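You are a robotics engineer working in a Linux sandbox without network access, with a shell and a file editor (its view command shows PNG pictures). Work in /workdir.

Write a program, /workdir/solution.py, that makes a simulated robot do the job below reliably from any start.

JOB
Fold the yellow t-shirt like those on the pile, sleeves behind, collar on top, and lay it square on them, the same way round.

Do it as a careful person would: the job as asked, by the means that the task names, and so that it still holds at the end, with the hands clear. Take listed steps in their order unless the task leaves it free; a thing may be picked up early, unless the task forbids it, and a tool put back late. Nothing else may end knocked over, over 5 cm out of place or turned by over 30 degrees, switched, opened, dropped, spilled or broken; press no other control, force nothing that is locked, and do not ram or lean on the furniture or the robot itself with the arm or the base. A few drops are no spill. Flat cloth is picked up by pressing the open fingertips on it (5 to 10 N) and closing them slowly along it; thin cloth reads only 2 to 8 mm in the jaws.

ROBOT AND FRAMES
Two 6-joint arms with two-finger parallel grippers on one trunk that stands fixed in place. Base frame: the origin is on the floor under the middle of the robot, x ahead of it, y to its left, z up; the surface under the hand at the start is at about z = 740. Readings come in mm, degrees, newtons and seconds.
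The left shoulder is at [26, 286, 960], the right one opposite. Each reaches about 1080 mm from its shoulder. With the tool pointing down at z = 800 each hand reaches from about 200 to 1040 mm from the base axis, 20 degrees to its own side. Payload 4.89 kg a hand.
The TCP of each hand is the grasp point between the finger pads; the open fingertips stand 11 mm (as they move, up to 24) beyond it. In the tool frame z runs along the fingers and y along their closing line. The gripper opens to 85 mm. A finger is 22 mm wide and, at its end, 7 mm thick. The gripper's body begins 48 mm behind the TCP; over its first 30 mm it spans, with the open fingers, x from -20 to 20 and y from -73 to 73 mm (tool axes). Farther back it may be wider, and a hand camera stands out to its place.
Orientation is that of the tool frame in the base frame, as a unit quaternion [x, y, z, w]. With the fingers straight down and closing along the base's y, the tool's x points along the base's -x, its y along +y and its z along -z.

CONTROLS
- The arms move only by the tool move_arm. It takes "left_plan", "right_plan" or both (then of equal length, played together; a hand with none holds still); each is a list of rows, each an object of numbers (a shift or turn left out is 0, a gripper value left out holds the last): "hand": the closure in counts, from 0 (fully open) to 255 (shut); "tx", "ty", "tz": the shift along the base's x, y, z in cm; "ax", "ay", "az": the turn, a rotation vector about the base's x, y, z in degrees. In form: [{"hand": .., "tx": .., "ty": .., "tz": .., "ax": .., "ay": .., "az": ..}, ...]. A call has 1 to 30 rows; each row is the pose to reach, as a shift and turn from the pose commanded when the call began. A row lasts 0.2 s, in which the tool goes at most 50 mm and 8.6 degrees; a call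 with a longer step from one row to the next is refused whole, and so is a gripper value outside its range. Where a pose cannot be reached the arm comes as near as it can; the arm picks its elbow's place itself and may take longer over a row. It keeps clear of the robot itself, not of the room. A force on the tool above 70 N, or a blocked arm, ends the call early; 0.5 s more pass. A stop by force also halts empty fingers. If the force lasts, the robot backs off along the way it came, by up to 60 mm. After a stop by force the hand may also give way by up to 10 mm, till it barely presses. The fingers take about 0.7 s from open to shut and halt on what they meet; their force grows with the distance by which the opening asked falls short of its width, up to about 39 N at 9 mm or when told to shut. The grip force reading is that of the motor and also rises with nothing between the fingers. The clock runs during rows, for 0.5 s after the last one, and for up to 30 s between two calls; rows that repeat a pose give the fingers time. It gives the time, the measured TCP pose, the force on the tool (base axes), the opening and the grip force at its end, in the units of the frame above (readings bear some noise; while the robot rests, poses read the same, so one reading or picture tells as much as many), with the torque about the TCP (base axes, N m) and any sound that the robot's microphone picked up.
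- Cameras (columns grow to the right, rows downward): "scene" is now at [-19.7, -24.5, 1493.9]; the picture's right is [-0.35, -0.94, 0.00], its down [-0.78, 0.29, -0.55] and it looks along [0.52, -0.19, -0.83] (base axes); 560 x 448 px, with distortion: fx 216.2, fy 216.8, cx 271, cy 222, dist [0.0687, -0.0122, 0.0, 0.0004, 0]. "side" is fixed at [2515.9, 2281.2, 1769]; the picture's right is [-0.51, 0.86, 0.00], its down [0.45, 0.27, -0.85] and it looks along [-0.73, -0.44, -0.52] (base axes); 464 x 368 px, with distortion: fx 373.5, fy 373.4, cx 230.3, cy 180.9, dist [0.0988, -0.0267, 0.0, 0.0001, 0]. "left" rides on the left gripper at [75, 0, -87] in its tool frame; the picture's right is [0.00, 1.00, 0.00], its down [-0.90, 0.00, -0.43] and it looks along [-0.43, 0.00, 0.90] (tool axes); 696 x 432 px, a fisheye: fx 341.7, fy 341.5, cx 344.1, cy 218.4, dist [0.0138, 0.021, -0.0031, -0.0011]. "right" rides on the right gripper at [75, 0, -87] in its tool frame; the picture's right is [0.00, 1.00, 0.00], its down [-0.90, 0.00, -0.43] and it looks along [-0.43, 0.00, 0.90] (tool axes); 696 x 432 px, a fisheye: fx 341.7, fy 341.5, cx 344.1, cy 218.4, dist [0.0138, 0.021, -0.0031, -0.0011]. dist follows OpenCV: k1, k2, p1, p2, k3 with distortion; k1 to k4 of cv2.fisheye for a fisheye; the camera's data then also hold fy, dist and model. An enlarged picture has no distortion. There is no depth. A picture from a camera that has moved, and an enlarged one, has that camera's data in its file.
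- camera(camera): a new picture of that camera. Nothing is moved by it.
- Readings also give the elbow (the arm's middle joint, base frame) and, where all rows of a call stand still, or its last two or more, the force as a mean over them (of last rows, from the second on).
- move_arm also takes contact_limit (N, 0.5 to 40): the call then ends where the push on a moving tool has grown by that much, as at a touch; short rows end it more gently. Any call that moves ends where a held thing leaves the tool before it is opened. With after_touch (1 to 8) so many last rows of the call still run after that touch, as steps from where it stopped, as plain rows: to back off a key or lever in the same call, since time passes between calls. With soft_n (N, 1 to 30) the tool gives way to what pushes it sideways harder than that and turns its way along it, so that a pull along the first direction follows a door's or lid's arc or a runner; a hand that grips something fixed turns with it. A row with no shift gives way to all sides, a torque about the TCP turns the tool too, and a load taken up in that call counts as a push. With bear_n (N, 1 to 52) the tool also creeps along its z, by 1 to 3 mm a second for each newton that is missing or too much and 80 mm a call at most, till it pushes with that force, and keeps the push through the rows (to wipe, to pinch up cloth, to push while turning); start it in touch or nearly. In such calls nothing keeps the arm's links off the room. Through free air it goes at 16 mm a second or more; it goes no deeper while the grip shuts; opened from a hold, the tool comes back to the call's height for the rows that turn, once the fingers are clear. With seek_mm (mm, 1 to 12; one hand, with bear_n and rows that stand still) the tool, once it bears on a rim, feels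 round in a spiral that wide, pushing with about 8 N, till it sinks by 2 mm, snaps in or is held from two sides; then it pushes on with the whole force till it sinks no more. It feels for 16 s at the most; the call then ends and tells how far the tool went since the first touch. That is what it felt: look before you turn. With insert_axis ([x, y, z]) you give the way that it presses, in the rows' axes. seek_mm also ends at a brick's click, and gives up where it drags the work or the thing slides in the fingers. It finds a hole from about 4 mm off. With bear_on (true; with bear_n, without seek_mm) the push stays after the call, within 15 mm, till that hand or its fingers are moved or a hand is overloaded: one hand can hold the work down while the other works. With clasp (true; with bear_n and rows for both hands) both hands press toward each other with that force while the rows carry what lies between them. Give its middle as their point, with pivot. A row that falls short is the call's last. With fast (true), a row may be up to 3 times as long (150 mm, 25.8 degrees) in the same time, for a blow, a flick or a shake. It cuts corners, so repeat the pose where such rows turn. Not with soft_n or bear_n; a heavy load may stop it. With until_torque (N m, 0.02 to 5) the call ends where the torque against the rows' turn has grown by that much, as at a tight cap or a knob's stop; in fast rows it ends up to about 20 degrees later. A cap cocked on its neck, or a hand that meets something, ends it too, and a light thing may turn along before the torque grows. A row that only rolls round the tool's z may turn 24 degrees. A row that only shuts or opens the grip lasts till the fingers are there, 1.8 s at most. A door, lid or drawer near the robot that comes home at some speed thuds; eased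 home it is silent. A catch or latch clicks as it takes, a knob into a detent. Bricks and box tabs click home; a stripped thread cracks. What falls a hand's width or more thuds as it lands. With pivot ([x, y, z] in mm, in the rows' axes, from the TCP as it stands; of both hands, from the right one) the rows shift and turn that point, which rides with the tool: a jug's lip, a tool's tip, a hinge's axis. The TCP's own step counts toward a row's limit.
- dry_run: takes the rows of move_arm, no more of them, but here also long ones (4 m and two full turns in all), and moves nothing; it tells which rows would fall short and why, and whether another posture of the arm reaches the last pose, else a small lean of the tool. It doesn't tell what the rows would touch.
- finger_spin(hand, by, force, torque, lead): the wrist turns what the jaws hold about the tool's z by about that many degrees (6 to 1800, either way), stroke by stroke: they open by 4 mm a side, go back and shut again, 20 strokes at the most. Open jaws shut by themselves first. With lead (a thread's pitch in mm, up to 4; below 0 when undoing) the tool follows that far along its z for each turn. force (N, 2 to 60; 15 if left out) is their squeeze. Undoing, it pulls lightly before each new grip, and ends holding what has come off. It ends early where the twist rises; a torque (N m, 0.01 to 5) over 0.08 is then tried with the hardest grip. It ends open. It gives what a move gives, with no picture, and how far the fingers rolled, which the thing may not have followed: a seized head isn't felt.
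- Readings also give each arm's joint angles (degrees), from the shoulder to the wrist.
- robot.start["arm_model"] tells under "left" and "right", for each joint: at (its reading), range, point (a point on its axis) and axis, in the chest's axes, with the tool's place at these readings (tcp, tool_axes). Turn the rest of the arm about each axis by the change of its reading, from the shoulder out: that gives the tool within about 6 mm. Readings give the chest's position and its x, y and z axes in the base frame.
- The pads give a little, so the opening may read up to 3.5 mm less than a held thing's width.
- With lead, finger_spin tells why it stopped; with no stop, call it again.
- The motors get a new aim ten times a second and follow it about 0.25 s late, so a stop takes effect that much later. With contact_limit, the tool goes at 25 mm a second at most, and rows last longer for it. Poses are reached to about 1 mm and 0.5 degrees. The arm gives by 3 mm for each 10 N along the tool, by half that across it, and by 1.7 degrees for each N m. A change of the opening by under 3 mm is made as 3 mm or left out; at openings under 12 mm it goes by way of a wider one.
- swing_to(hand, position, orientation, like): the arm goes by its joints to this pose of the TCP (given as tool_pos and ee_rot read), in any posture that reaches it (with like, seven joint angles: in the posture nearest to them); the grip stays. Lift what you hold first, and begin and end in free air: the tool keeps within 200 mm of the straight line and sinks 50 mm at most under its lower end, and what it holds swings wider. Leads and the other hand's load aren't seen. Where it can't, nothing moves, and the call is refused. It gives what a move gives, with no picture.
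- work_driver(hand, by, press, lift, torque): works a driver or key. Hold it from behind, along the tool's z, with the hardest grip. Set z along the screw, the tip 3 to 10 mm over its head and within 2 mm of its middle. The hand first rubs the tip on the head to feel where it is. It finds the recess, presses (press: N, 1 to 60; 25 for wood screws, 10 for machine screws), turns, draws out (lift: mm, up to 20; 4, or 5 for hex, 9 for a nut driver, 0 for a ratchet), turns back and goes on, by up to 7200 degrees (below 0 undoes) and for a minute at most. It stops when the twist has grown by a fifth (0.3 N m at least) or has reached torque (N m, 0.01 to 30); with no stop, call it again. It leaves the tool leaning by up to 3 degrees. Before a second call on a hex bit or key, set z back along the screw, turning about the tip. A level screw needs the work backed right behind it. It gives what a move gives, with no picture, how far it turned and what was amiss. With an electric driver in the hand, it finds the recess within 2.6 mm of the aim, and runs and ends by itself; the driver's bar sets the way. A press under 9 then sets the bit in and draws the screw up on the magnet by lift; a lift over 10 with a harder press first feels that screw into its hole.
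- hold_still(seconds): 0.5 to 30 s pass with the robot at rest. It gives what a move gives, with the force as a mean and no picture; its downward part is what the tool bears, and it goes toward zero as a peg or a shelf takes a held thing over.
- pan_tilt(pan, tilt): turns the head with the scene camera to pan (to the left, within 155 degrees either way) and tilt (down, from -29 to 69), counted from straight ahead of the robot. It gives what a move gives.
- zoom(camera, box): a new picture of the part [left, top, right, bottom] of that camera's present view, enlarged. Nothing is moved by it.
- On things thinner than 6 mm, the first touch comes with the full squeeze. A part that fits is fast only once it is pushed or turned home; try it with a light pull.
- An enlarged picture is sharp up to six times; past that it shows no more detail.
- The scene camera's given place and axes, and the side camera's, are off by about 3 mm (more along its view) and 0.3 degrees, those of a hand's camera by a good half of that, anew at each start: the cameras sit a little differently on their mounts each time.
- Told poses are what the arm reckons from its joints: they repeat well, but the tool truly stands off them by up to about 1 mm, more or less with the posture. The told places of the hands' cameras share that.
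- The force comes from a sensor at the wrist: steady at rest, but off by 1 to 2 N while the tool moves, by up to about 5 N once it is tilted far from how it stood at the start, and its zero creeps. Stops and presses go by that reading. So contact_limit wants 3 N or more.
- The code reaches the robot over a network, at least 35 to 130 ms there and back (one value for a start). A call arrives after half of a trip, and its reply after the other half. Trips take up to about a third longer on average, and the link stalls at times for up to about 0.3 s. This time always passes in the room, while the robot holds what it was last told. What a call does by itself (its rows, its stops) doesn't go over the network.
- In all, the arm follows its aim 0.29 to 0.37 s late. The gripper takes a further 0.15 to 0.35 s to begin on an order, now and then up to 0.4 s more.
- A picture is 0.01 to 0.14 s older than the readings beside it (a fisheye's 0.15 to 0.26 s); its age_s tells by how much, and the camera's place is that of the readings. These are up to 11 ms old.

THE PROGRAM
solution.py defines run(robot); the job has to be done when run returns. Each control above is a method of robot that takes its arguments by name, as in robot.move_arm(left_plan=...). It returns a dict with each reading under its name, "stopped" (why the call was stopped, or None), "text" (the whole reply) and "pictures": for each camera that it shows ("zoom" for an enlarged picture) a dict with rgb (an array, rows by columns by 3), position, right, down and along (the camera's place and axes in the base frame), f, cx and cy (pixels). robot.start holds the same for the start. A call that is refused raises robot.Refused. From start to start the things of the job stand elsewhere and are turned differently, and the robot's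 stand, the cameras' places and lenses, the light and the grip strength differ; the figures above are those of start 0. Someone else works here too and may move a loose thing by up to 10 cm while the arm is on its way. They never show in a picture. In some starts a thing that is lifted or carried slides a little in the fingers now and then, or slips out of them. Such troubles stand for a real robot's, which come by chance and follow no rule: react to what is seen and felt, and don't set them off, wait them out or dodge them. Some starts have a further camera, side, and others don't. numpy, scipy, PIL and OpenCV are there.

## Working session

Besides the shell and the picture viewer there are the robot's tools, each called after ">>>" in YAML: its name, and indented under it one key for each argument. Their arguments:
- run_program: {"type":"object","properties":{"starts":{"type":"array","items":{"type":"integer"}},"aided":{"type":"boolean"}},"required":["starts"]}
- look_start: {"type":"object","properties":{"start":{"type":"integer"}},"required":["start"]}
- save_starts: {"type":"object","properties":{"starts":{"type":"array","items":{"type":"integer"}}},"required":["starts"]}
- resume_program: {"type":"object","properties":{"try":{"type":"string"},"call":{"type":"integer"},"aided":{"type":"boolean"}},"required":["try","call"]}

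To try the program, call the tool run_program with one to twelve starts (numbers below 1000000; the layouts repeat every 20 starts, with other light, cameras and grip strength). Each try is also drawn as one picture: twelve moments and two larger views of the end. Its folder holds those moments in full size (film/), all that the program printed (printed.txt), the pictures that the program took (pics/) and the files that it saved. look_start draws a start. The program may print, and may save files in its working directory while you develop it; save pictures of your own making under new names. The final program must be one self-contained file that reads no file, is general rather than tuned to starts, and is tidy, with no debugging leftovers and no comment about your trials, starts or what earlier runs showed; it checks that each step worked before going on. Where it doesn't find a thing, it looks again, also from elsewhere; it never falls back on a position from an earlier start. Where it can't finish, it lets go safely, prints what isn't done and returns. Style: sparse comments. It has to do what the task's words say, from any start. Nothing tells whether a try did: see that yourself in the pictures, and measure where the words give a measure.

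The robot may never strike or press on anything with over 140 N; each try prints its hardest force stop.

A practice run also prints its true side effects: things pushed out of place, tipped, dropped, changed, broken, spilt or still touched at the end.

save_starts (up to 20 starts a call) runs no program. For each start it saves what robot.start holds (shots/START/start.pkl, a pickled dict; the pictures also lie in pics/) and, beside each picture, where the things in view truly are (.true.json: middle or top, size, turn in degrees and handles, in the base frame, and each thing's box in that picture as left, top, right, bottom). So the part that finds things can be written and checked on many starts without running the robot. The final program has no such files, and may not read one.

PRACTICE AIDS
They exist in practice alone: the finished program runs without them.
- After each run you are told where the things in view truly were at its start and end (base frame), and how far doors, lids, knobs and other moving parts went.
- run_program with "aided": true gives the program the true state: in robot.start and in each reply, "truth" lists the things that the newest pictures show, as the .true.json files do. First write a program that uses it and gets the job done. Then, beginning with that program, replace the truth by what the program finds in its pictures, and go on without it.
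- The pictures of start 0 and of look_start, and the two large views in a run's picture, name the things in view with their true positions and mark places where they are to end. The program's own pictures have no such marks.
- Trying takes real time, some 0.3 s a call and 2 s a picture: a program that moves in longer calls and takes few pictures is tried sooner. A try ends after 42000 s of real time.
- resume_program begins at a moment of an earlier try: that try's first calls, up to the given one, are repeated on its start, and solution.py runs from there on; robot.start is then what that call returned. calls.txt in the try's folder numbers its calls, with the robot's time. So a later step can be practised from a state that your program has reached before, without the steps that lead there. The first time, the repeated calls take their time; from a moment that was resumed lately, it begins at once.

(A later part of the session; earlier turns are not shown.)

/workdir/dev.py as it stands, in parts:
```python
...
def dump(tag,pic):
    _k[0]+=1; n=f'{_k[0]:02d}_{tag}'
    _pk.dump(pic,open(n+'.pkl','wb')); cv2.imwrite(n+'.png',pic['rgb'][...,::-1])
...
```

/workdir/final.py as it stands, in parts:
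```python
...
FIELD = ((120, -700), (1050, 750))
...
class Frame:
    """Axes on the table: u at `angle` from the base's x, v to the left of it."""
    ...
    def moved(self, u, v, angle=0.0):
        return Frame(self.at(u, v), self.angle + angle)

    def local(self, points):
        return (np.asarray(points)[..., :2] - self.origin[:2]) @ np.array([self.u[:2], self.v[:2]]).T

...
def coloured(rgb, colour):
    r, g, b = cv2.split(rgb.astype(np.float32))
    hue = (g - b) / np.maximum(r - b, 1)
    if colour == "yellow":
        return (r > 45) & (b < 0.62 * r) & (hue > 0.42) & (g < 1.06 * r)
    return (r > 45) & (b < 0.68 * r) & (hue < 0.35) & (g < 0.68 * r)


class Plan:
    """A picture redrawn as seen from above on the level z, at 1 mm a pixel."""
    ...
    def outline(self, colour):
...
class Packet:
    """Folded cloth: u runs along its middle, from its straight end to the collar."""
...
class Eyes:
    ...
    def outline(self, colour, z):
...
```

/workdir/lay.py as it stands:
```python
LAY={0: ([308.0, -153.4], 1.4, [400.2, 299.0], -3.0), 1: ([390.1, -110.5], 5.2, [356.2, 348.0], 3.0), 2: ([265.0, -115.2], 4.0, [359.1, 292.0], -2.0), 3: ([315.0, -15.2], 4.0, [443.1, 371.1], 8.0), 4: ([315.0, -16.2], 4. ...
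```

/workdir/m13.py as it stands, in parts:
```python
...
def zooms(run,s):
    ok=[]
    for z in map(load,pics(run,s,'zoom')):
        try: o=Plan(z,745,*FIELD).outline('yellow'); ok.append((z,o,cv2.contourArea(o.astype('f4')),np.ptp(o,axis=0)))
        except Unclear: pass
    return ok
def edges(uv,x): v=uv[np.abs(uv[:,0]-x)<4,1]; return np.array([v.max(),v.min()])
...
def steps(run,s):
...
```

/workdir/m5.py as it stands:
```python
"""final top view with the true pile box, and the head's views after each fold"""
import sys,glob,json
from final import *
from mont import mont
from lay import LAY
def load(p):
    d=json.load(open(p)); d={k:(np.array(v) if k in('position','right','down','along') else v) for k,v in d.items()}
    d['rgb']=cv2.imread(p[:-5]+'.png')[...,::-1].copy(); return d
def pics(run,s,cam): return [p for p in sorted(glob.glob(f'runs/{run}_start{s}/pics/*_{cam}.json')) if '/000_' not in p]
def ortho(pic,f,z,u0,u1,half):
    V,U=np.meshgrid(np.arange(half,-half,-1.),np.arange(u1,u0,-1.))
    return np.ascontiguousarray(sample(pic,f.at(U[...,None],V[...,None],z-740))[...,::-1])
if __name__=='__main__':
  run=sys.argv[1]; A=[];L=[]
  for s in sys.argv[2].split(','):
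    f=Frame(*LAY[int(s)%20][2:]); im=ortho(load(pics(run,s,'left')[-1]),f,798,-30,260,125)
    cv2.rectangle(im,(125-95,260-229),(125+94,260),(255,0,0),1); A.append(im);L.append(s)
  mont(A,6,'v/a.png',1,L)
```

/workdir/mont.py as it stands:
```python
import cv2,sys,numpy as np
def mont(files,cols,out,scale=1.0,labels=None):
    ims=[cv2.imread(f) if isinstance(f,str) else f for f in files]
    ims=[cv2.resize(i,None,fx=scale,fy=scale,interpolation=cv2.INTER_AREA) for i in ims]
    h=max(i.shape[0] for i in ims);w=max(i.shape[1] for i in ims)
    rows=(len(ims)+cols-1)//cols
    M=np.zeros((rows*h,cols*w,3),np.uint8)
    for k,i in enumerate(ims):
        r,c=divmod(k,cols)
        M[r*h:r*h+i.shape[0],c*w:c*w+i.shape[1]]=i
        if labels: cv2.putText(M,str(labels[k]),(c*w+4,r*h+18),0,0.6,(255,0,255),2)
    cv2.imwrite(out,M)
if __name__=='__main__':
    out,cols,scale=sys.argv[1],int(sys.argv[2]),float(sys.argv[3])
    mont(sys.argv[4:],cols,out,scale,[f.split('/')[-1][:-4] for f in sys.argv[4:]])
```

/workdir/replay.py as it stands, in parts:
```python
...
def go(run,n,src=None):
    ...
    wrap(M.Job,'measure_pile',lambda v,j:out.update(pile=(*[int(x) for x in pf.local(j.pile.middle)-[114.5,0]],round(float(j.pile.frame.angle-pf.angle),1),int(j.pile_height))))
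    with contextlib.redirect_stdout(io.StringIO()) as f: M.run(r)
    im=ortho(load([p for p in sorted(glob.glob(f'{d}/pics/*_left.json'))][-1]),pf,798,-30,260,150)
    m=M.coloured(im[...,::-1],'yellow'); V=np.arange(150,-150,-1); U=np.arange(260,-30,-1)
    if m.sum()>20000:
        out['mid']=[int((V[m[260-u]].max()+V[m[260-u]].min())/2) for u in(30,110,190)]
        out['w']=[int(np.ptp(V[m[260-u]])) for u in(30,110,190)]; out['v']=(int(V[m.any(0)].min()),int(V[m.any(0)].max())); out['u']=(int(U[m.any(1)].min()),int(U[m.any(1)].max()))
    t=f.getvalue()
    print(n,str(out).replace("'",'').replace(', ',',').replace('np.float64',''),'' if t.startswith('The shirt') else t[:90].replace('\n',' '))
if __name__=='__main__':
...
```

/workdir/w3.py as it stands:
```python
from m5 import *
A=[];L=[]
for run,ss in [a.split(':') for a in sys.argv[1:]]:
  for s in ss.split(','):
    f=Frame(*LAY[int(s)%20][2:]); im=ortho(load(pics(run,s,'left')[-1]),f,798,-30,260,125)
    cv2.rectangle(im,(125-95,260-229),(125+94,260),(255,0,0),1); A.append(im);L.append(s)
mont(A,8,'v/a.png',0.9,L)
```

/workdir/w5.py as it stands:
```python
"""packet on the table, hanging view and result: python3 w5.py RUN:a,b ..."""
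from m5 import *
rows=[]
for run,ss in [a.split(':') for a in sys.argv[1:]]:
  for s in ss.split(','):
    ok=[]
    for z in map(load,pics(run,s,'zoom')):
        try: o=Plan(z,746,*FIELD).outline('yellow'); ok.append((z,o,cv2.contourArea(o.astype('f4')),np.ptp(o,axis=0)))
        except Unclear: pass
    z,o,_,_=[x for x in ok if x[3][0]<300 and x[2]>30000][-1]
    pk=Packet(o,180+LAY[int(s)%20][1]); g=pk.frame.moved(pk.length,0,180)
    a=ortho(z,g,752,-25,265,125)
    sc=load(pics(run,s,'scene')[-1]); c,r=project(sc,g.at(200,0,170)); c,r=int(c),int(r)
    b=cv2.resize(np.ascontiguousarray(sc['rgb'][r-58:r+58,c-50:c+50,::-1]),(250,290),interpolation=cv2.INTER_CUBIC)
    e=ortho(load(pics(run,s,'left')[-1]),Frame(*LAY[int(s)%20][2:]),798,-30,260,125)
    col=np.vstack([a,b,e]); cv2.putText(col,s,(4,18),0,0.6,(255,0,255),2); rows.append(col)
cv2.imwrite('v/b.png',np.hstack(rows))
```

```bash
cd /workdir && R=$(ls runs | tail -1 | cut -d_ -f1); echo $R; S=700,701,702,704,705,708,709,711,713,717,718,719; python3 m5.py $R $S; python3 m13.py $R | grep table; python3 m12.py $R:$S | sed 's/strip.*| final/final/'
```

```text
072
072 700 table excess L/R [3 1] fold mid -7 slant 3.6 | end step L/R 7 3
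072 701 table excess L/R [1 3] fold mid -0 slant -0.8 | end step L/R 1 3
072 702 table excess L/R [4 1] fold mid 9 slant -4.4 | end step L/R 14 3
072 704 table excess L/R [ 6 13] fold mid 4 slant -0.8 | end step L/R 3 11
072 705 table excess L/R [11  2] fold mid 7 slant -1.0 | end step L/R 16 5
072 708 table excess L/R [9 0] fold mid 13 slant -4.4 | end step L/R 9 3
072 709 table excess L/R [9 3] fold mid 2 slant 0.9 | end step L/R 1 1
072 711 table excess L/R [ 2 -2] fold mid 4 slant -1.2 | end step L/R 2 8
072 713 table excess L/R [0 3] fold mid 4 slant -3.2 | end step L/R 2 1
072 717 table excess L/R [6 2] fold mid 4 slant -0.9 | end step L/R 4 1
072 718 table excess L/R [ 5 -2] fold mid 8 slant -3.1 | end step L/R 7 2
072 719 table excess L/R [5 3] fold mid -1 slant 1.2 | end step L/R 8 2
700 final box 196 median 181 out 7 8 collar off -7
701 final box 182 median 175 out 4 3 collar off -8
702 final box 186 median 171 out 11 4 collar off -8
704 final box 211 median 187 out 13 11 collar off -5
705 final box 196 median 180 out 7 9 collar off -16
708 final box 196 median 176 out 14 6 collar off -4
709 final box 197 median 183 out 8 6 collar off 2
711 final box 194 median 180 out 6 8 collar off 8
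713 final box 190 median 176 out 12 2 collar off -12
717 final box 190 median 177 out 6 7 collar off -7
718 final box 187 median 172 out 6 9 collar off -8
719 final box 189 median 173 out 9 6 collar off -5
```

View /workdir/v/a.png

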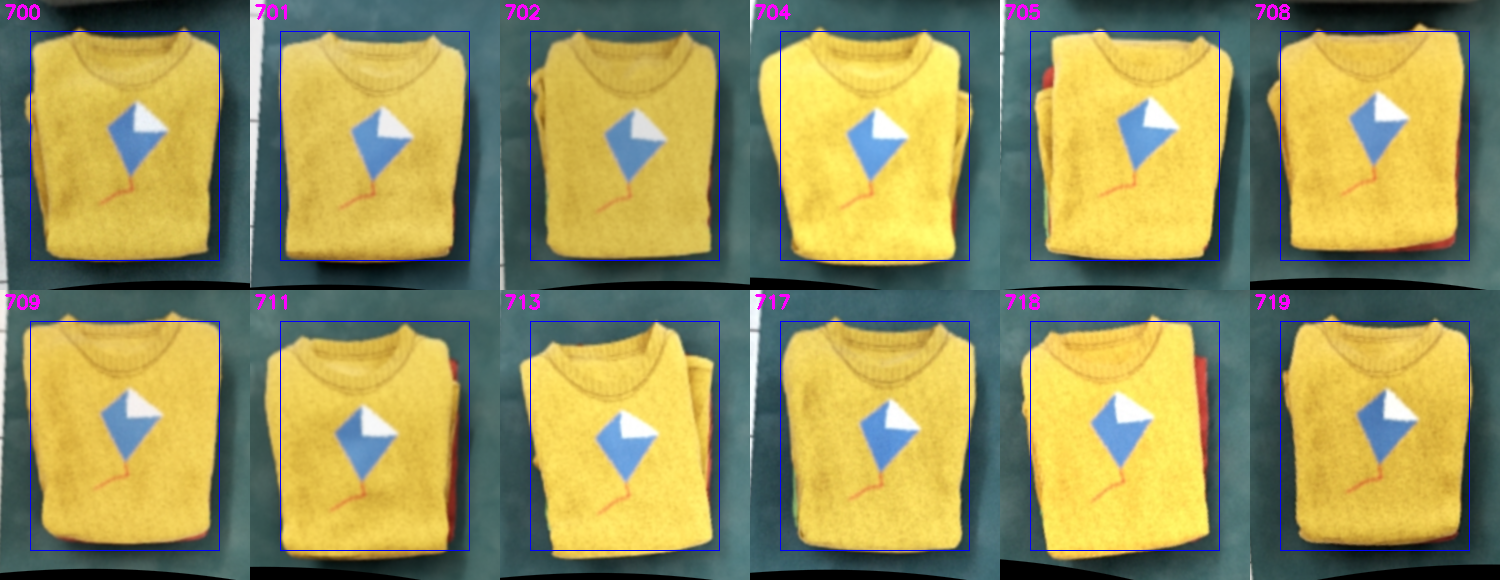

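```bash
cd /workdir && cp final.py final_072.py && cat > m14.py <<'EOF'
"""how far the lower layer shows beside the top one, by the dark line between them"""
from m5 import *
def shown(pic,f,draw=False):
    im=ortho(pic,f,797,-30,260,150); m=coloured(im[...,::-1],'yellow').astype('u1')
    m=cv2.morphologyEx(m,cv2.MORPH_OPEN,np.ones((3,3))); m=cv2.morphologyEx(m,cv2.MORPH_CLOSE,np.ones((5,5)))
    c=max(cv2.findContours(m,0,1)[0],key=cv2.contourArea); m=cv2.fillPoly(np.zeros_like(m),[c],1)>0
    g=cv2.GaussianBlur(im[...,1].astype('f4'),(0,0),0.8,sigmaY=3); res=[]; pts=[]
    top=260-np.nonzero(m.any(1))[0].min()
    for sg in (1,-1):
        d={}
        for u in range(100,top-22):
            row=g[260-u][::sg]; on=np.nonzero(m[260-u][::sg])[0]
            if len(on)<130: continue
            e=on[0]; best=(0,0)
            for k in range(e+4,e+34):
                dep=min(row[max(e+1,k-7):k].max(),row[k+1:k+7].max())/row[k]-1
                if dep>best[0]: best=(dep,k-e)
            d[u]=best[1]+1 if best[0]>0.045 else 0
            if d[u]: pts.append((e+d[u] if sg>0 else 299-e-d[u],260-u))
        v=np.array(list(d.values())); w=np.lib.stride_tricks.sliding_window_view(v,17)
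        us=np.array(list(d))[8:-8]; med=np.median(w,1); run=np.array([np.mean(v[max(0,i-25):i+17]>0) for i in range(len(med))])
        res.append(int(np.max(med*(run>0.7))))
    if draw:
        for x,y in pts[::3]: im[y,x]=(255,0,0)
        return res,im[:,25:-25]
    return res
if __name__=='__main__':
    A=[];L=[]
    for run in sys.argv[1:]:
        for d in sorted(glob.glob(f'runs/{run}_start*')):
            s=d.split('start')[1]; r,im=shown(load(pics(run,s,'left')[-1]),Frame(*LAY[int(s)%20][2:]),True)
            A.append(im);L.append(f'{s} {r[0]}|{r[1]}')
    print(*L,sep=', '); mont(A,8,'v/a.png',0.9,L)
EOF
python3 m14.py 043 044 055 059 070; python3 m14.py 063 072
```

```text
220 0|0, 223 0|0, 224 11|0, 225 0|0, 226 0|0, 227 27|0, 231 0|0, 232 0|0, 233 0|0, 234 0|0, 236 0|0, 239 13|0, 221 0|0, 222 0|0, 228 0|0, 229 0|0, 230 0|0, 235 0|0, 237 0|0, 238 0|0, 303 0|0, 306 0|0, 307 0|0, 311 0|0, 401 0|0, 402 0|0, 403 0|0, 406 0|0, 408 8|0, 409 0|0, 410 0|26, 411 0|0, 413 0|0, 415 12|0, 417 0|0, 418 0|0, 400 0|0, 404 0|0, 405 0|0, 407 7|0, 412 0|0, 414 15|0, 416 9|0, 419 0|0, 435 0|0, 455 0|0, 475 10|0, 495 0|0, 600 0|0, 603 0|0, 605 0|0, 606 0|0, 607 0|0, 609 0|0, 610 0|0, 612 0|0, 614 0|0, 615 0|0, 616 11|0, 617 0|0
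501 0|0, 502 0|0, 504 0|0, 506 0|12, 508 0|0, 509 24|0, 511 0|0, 513 0|0, 515 0|0, 516 12|0, 518 0|0, 519 0|0, 700 8|0, 701 0|0, 702 12|0, 704 0|12, 705 13|0, 708 15|0, 709 0|0, 711 0|0, 713 0|21, 717 0|0, 718 0|0, 719 0|0
```

View /workdir/v/a.png

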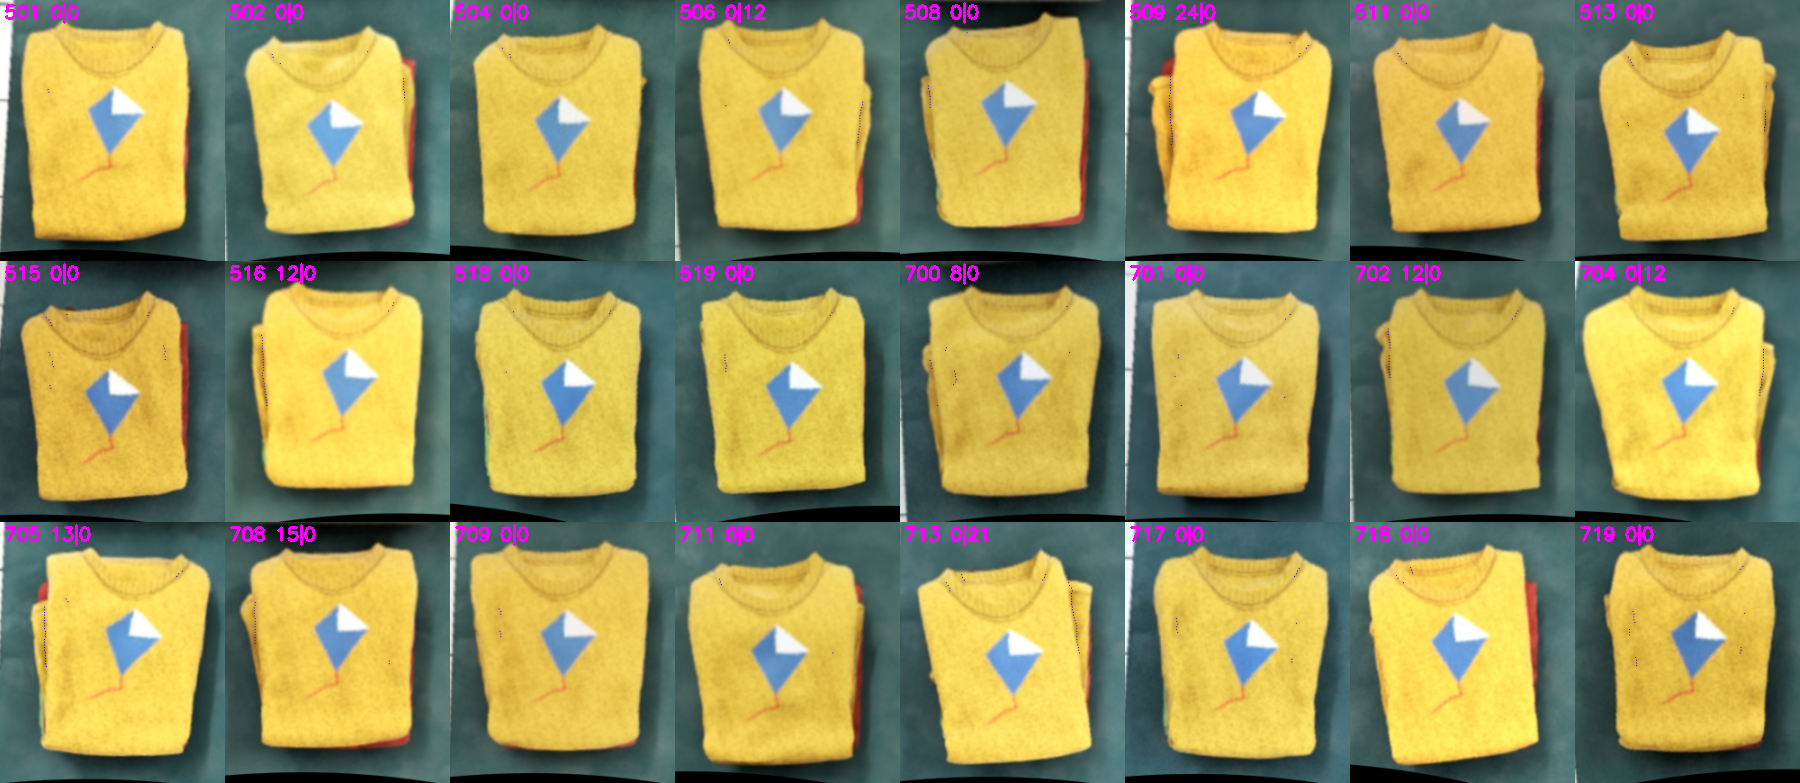

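```bash
cd /workdir && cat > m15.py <<'EOF'
"""features of each try vs. its signed layer skew (+ = the hem layer shows on the left)"""
from m13 import *
from m14 import shown
import replay,io,contextlib,re,pickle
def features(run,s):
    ok=zooms(run,s)
    z,o,_,_=[x for x in ok if x[3][1]<330 and x[3][0]>400][-1]
    st=Packet(o,180+LAY[int(s)%20][1]); g=st.frame.moved(st.length,0,180); a=g.local(o); F={}
    k=(np.abs(a[:,1])<70)&(np.abs(a[:,1])>45)&(a[:,0]>400); F['hem_slant']=np.degrees(np.polyfit(a[k,1],a[k,0],1)[0])
    z=[x for x in ok if x[3][0]<300 and x[2]>30000][-1][0]
    ob=Plan(z,754,*FIELD).outline('yellow'); b=g.local(ob)
    d=(edges(b,65)-edges(a,65))*[1,-1]; F['hem_off']=d[0]-d[1]; F['fold_mid']=edges(b,190).mean()
    k=(np.abs(b[:,1])<65)&(b[:,0]>150); F['slant']=np.degrees(np.polyfit(b[k,1],b[k,0],1)[0])
    pk=Packet(Plan(z,749,*FIELD).outline('yellow'),g.angle+180); F['pk_turn']=(pk.frame.angle-g.angle)%360-180; F['pk_len']=pk.length; F['pk_w']=pk.width
    with contextlib.redirect_stdout(io.StringIO()) as f: replay.go(run,s)
    t=f.getvalue(); off=eval(re.search(r'off: (\[.*?\])',t)[1]); F['off_x']=off[-4]-off[-3]; F['off_p']=off[-2]-off[-1]; F['off_pm']=(off[-2]+off[-1])/2
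    F['hang']=float(re.search(r'skew: \(?(-?[\d.]+)',t)[1])
    l,r=steps(run,s); dl,dr=shown(load(pics(run,s,'left')[-1]),Frame(*LAY[int(s)%20][2:]))
    if s in('227','410'): dl=dr=0
    F['y']=max(l,dl)-max(r,dr)
    return F
if __name__=='__main__':
    D={}
    for run in sys.argv[1:]:
        for d in sorted(glob.glob(f'runs/{run}_start*')):
            s=d.split('start')[1]
            if s=='415': continue
            try: D[s]=features(run,s)
            except Exception as e: print(s,repr(e)[:60])
    pickle.dump(D,open('/tmp/feat.pkl','wb'))
    K=list(next(iter(D.values()))); X=np.array([[D[s][k] for k in K] for s in D]); print(len(X))
    for i,k in enumerate(K): print(k,'mean %.1f sd %.1f  r=%.2f'%(X[:,i].mean(),X[:,i].std(),np.corrcoef(X[:,i],X[:,-1])[0,1]))
    A=np.c_[X[:,:-1],np.ones(len(X))]; w=np.linalg.lstsq(A,X[:,-1],rcond=None)[0]; print(dict(zip(K,w.round(2))),'resid',(X[:,-1]-A@w).std())
    for s in sorted(D,key=lambda s:-abs(D[s]['y']))[:14]: print(s,{k:round(float(v),1) for k,v in D[s].items()})
EOF
python3 m15.py 043 044 055 059 063 070 072; python3 w3.py 043:227 055:410; cp v/a.png v/c.png; python3 w5.py 072:713,705,708,702,704,718,701; python3 -c "
import cv2,numpy as np
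b=cv2.imread('v/b.png'); c=cv2.imread('v/c.png')[:,:450]; cv2.imwrite('v/b.png',np.vstack([b,np.pad(c,((0,0),(0,b.shape[1]-450),(0,0)))]))"
```

```text
Still running in the background as job /tmp/bash_jobs.1000/1a0b017e418c (pid 14626).
```

View /workdir/v/b.png

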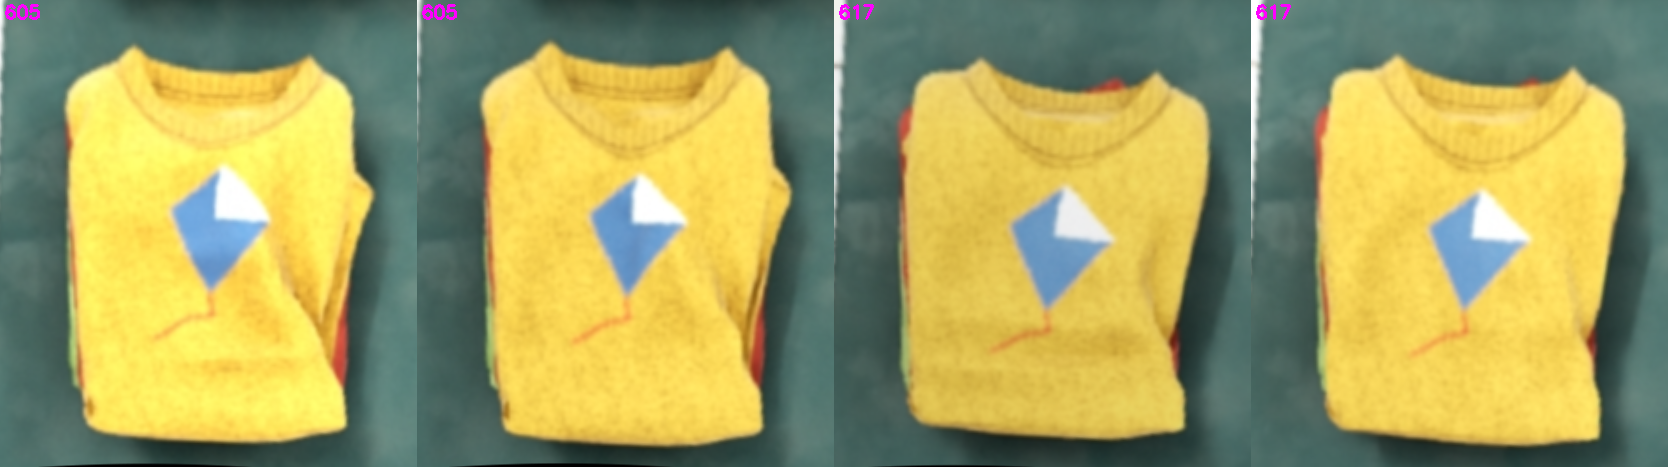

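```bash
cat /tmp/bash_jobs.1000/1a0b017e418c/stdout /tmp/bash_jobs.1000/1a0b017e418c/stderr | sed 's/np.float64//g' | cut -c1-260
```

```text
83
hem_slant mean 0.7 sd 1.8  r=0.02
hem_off mean 1.7 sd 5.1  r=0.50
fold_mid mean 3.7 sd 4.6  r=0.35
slant mean -1.5 sd 2.4  r=-0.20
pk_turn mean 0.7 sd 2.1  r=0.10
pk_len mean 231.6 sd 4.5  r=0.14
pk_w mean 169.9 sd 4.1  r=-0.21
off_x mean -1.4 sd 2.8  r=-0.16
off_p mean -4.8 sd 4.0  r=-0.22
off_pm mean -6.3 sd 2.6  r=-0.06
hang mean -0.6 sd 2.3  r=0.01
y mean 1.5 sd 5.9  r=1.00
{'hem_slant': (-0.02), 'hem_off': (0.36), 'fold_mid': (0.45), 'slant': (-0.04), 'pk_turn': (-0.5), 'pk_len': (0.19), 'pk_w': (-0.07), 'off_x': (-0.22), 'off_p': (-0.07), 'off_pm': (0.05), 'hang': (-0.07), 'y': (-34.46)} resid 4.881891930458562
509 {'hem_slant': 2.9, 'hem_off': 9.5, 'fold_mid': 8.6, 'slant': -1.5, 'pk_turn': 1.9, 'pk_len': 244.8, 'pk_w': 176.5, 'off_x': -4.0, 'off_p': -3.0, 'off_pm': -8.5, 'hang': 0.4, 'y': 21.0}
713 {'hem_slant': -0.9, 'hem_off': -2.8, 'fold_mid': 4.0, 'slant': -3.2, 'pk_turn': 1.9, 'pk_len': 227.9, 'pk_w': 166.8, 'off_x': -3.0, 'off_p': -4.0, 'off_pm': -7.0, 'hang': -1.7, 'y': -19.0}
414 {'hem_slant': 0.9, 'hem_off': 1.8, 'fold_mid': 6.7, 'slant': -2.0, 'pk_turn': 2.4, 'pk_len': 230.8, 'pk_w': 167.6, 'off_x': -2.0, 'off_p': -5.0, 'off_pm': -4.5, 'hang': 0.4, 'y': 15.0}
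224 {'hem_slant': 0.1, 'hem_off': 5.4, 'fold_mid': 12.0, 'slant': -7.7, 'pk_turn': 3.1, 'pk_len': 227.2, 'pk_w': 170.3, 'off_x': -1.0, 'off_p': -8.0, 'off_pm': -2.0, 'hang': -0.2, 'y': 12.0}
708 {'hem_slant': 2.5, 'hem_off': 9.0, 'fold_mid': 13.2, 'slant': -4.4, 'pk_turn': 4.8, 'pk_len': 232.4, 'pk_w': 172.7, 'off_x': 0.0, 'off_p': -6.0, 'off_pm': -7.0, 'hang': -3.4, 'y': 12.0}
413 {'hem_slant': -0.7, 'hem_off': -3.7, 'fold_mid': -2.7, 'slant': 2.3, 'pk_turn': -1.1, 'pk_len': 232.2, 'pk_w': 176.4, 'off_x': 1.0, 'off_p': 1.0, 'off_pm': -3.5, 'hang': -2.1, 'y': -11.0}
702 {'hem_slant': 0.9, 'hem_off': 3.6, 'fold_mid': 8.6, 'slant': -4.4, 'pk_turn': 3.1, 'pk_len': 226.0, 'pk_w': 166.0, 'off_x': 1.0, 'off_p': -4.0, 'off_pm': -7.0, 'hang': -5.9, 'y': 11.0}
705 {'hem_slant': 0.6, 'hem_off': 9.2, 'fold_mid': 6.8, 'slant': -1.0, 'pk_turn': -0.3, 'pk_len': 233.6, 'pk_w': 166.3, 'off_x': -3.0, 'off_p': -5.0, 'off_pm': -5.5, 'hang': 0.8, 'y': 11.0}
239 {'hem_slant': -1.7, 'hem_off': 1.8, 'fold_mid': 11.3, 'slant': -2.8, 'pk_turn': 4.9, 'pk_len': 236.1, 'pk_w': 165.2, 'off_x': -2.0, 'off_p': 0.0, 'off_pm': -10.0, 'hang': -0.8, 'y': 10.0}
416 {'hem_slant': -0.7, 'hem_off': 6.0, 'fold_mid': 9.8, 'slant': -2.5, 'pk_turn': 1.9, 'pk_len': 234.5, 'pk_w': 173.1, 'off_x': -3.0, 'off_p': -13.0, 'off_pm': -5.5, 'hang': 2.3, 'y': 10.0}
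475 {'hem_slant': 0.5, 'hem_off': 5.5, 'fold_mid': 9.1, 'slant': -0.8, 'pk_turn': 2.4, 'pk_len': 232.7, 'pk_w': 165.0, 'off_x': -1.0, 'off_p': -8.0, 'off_pm': -6.0, 'hang': -1.3, 'y': 9.0}
506 {'hem_slant': 4.2, 'hem_off': -13.7, 'fold_mid': -2.0, 'slant': 1.1, 'pk_turn': 1.6, 'pk_len': 232.4, 'pk_w': 172.5, 'off_x': 1.0, 'off_p': -5.0, 'off_pm': -8.5, 'hang': -1.1, 'y': -9.0}
516 {'hem_slant': -1.3, 'hem_off': -2.0, 'fold_mid': 4.1, 'slant': -1.7, 'pk_turn': 1.0, 'pk_len': 232.7, 'pk_w': 167.7, 'off_x': -1.0, 'off_p': -4.0, 'off_pm': -9.0, 'hang': 1.9, 'y': 9.0}
607 {'hem_slant': 1.9, 'hem_off': -10.0, 'fold_mid': 5.3, 'slant': -2.4, 'pk_turn': 4.3, 'pk_len': 226.9, 'pk_w': 170.0, 'off_x': 3.0, 'off_p': -3.0, 'off_pm': -6.5, 'hang': -1.7, 'y': -9.0}
```

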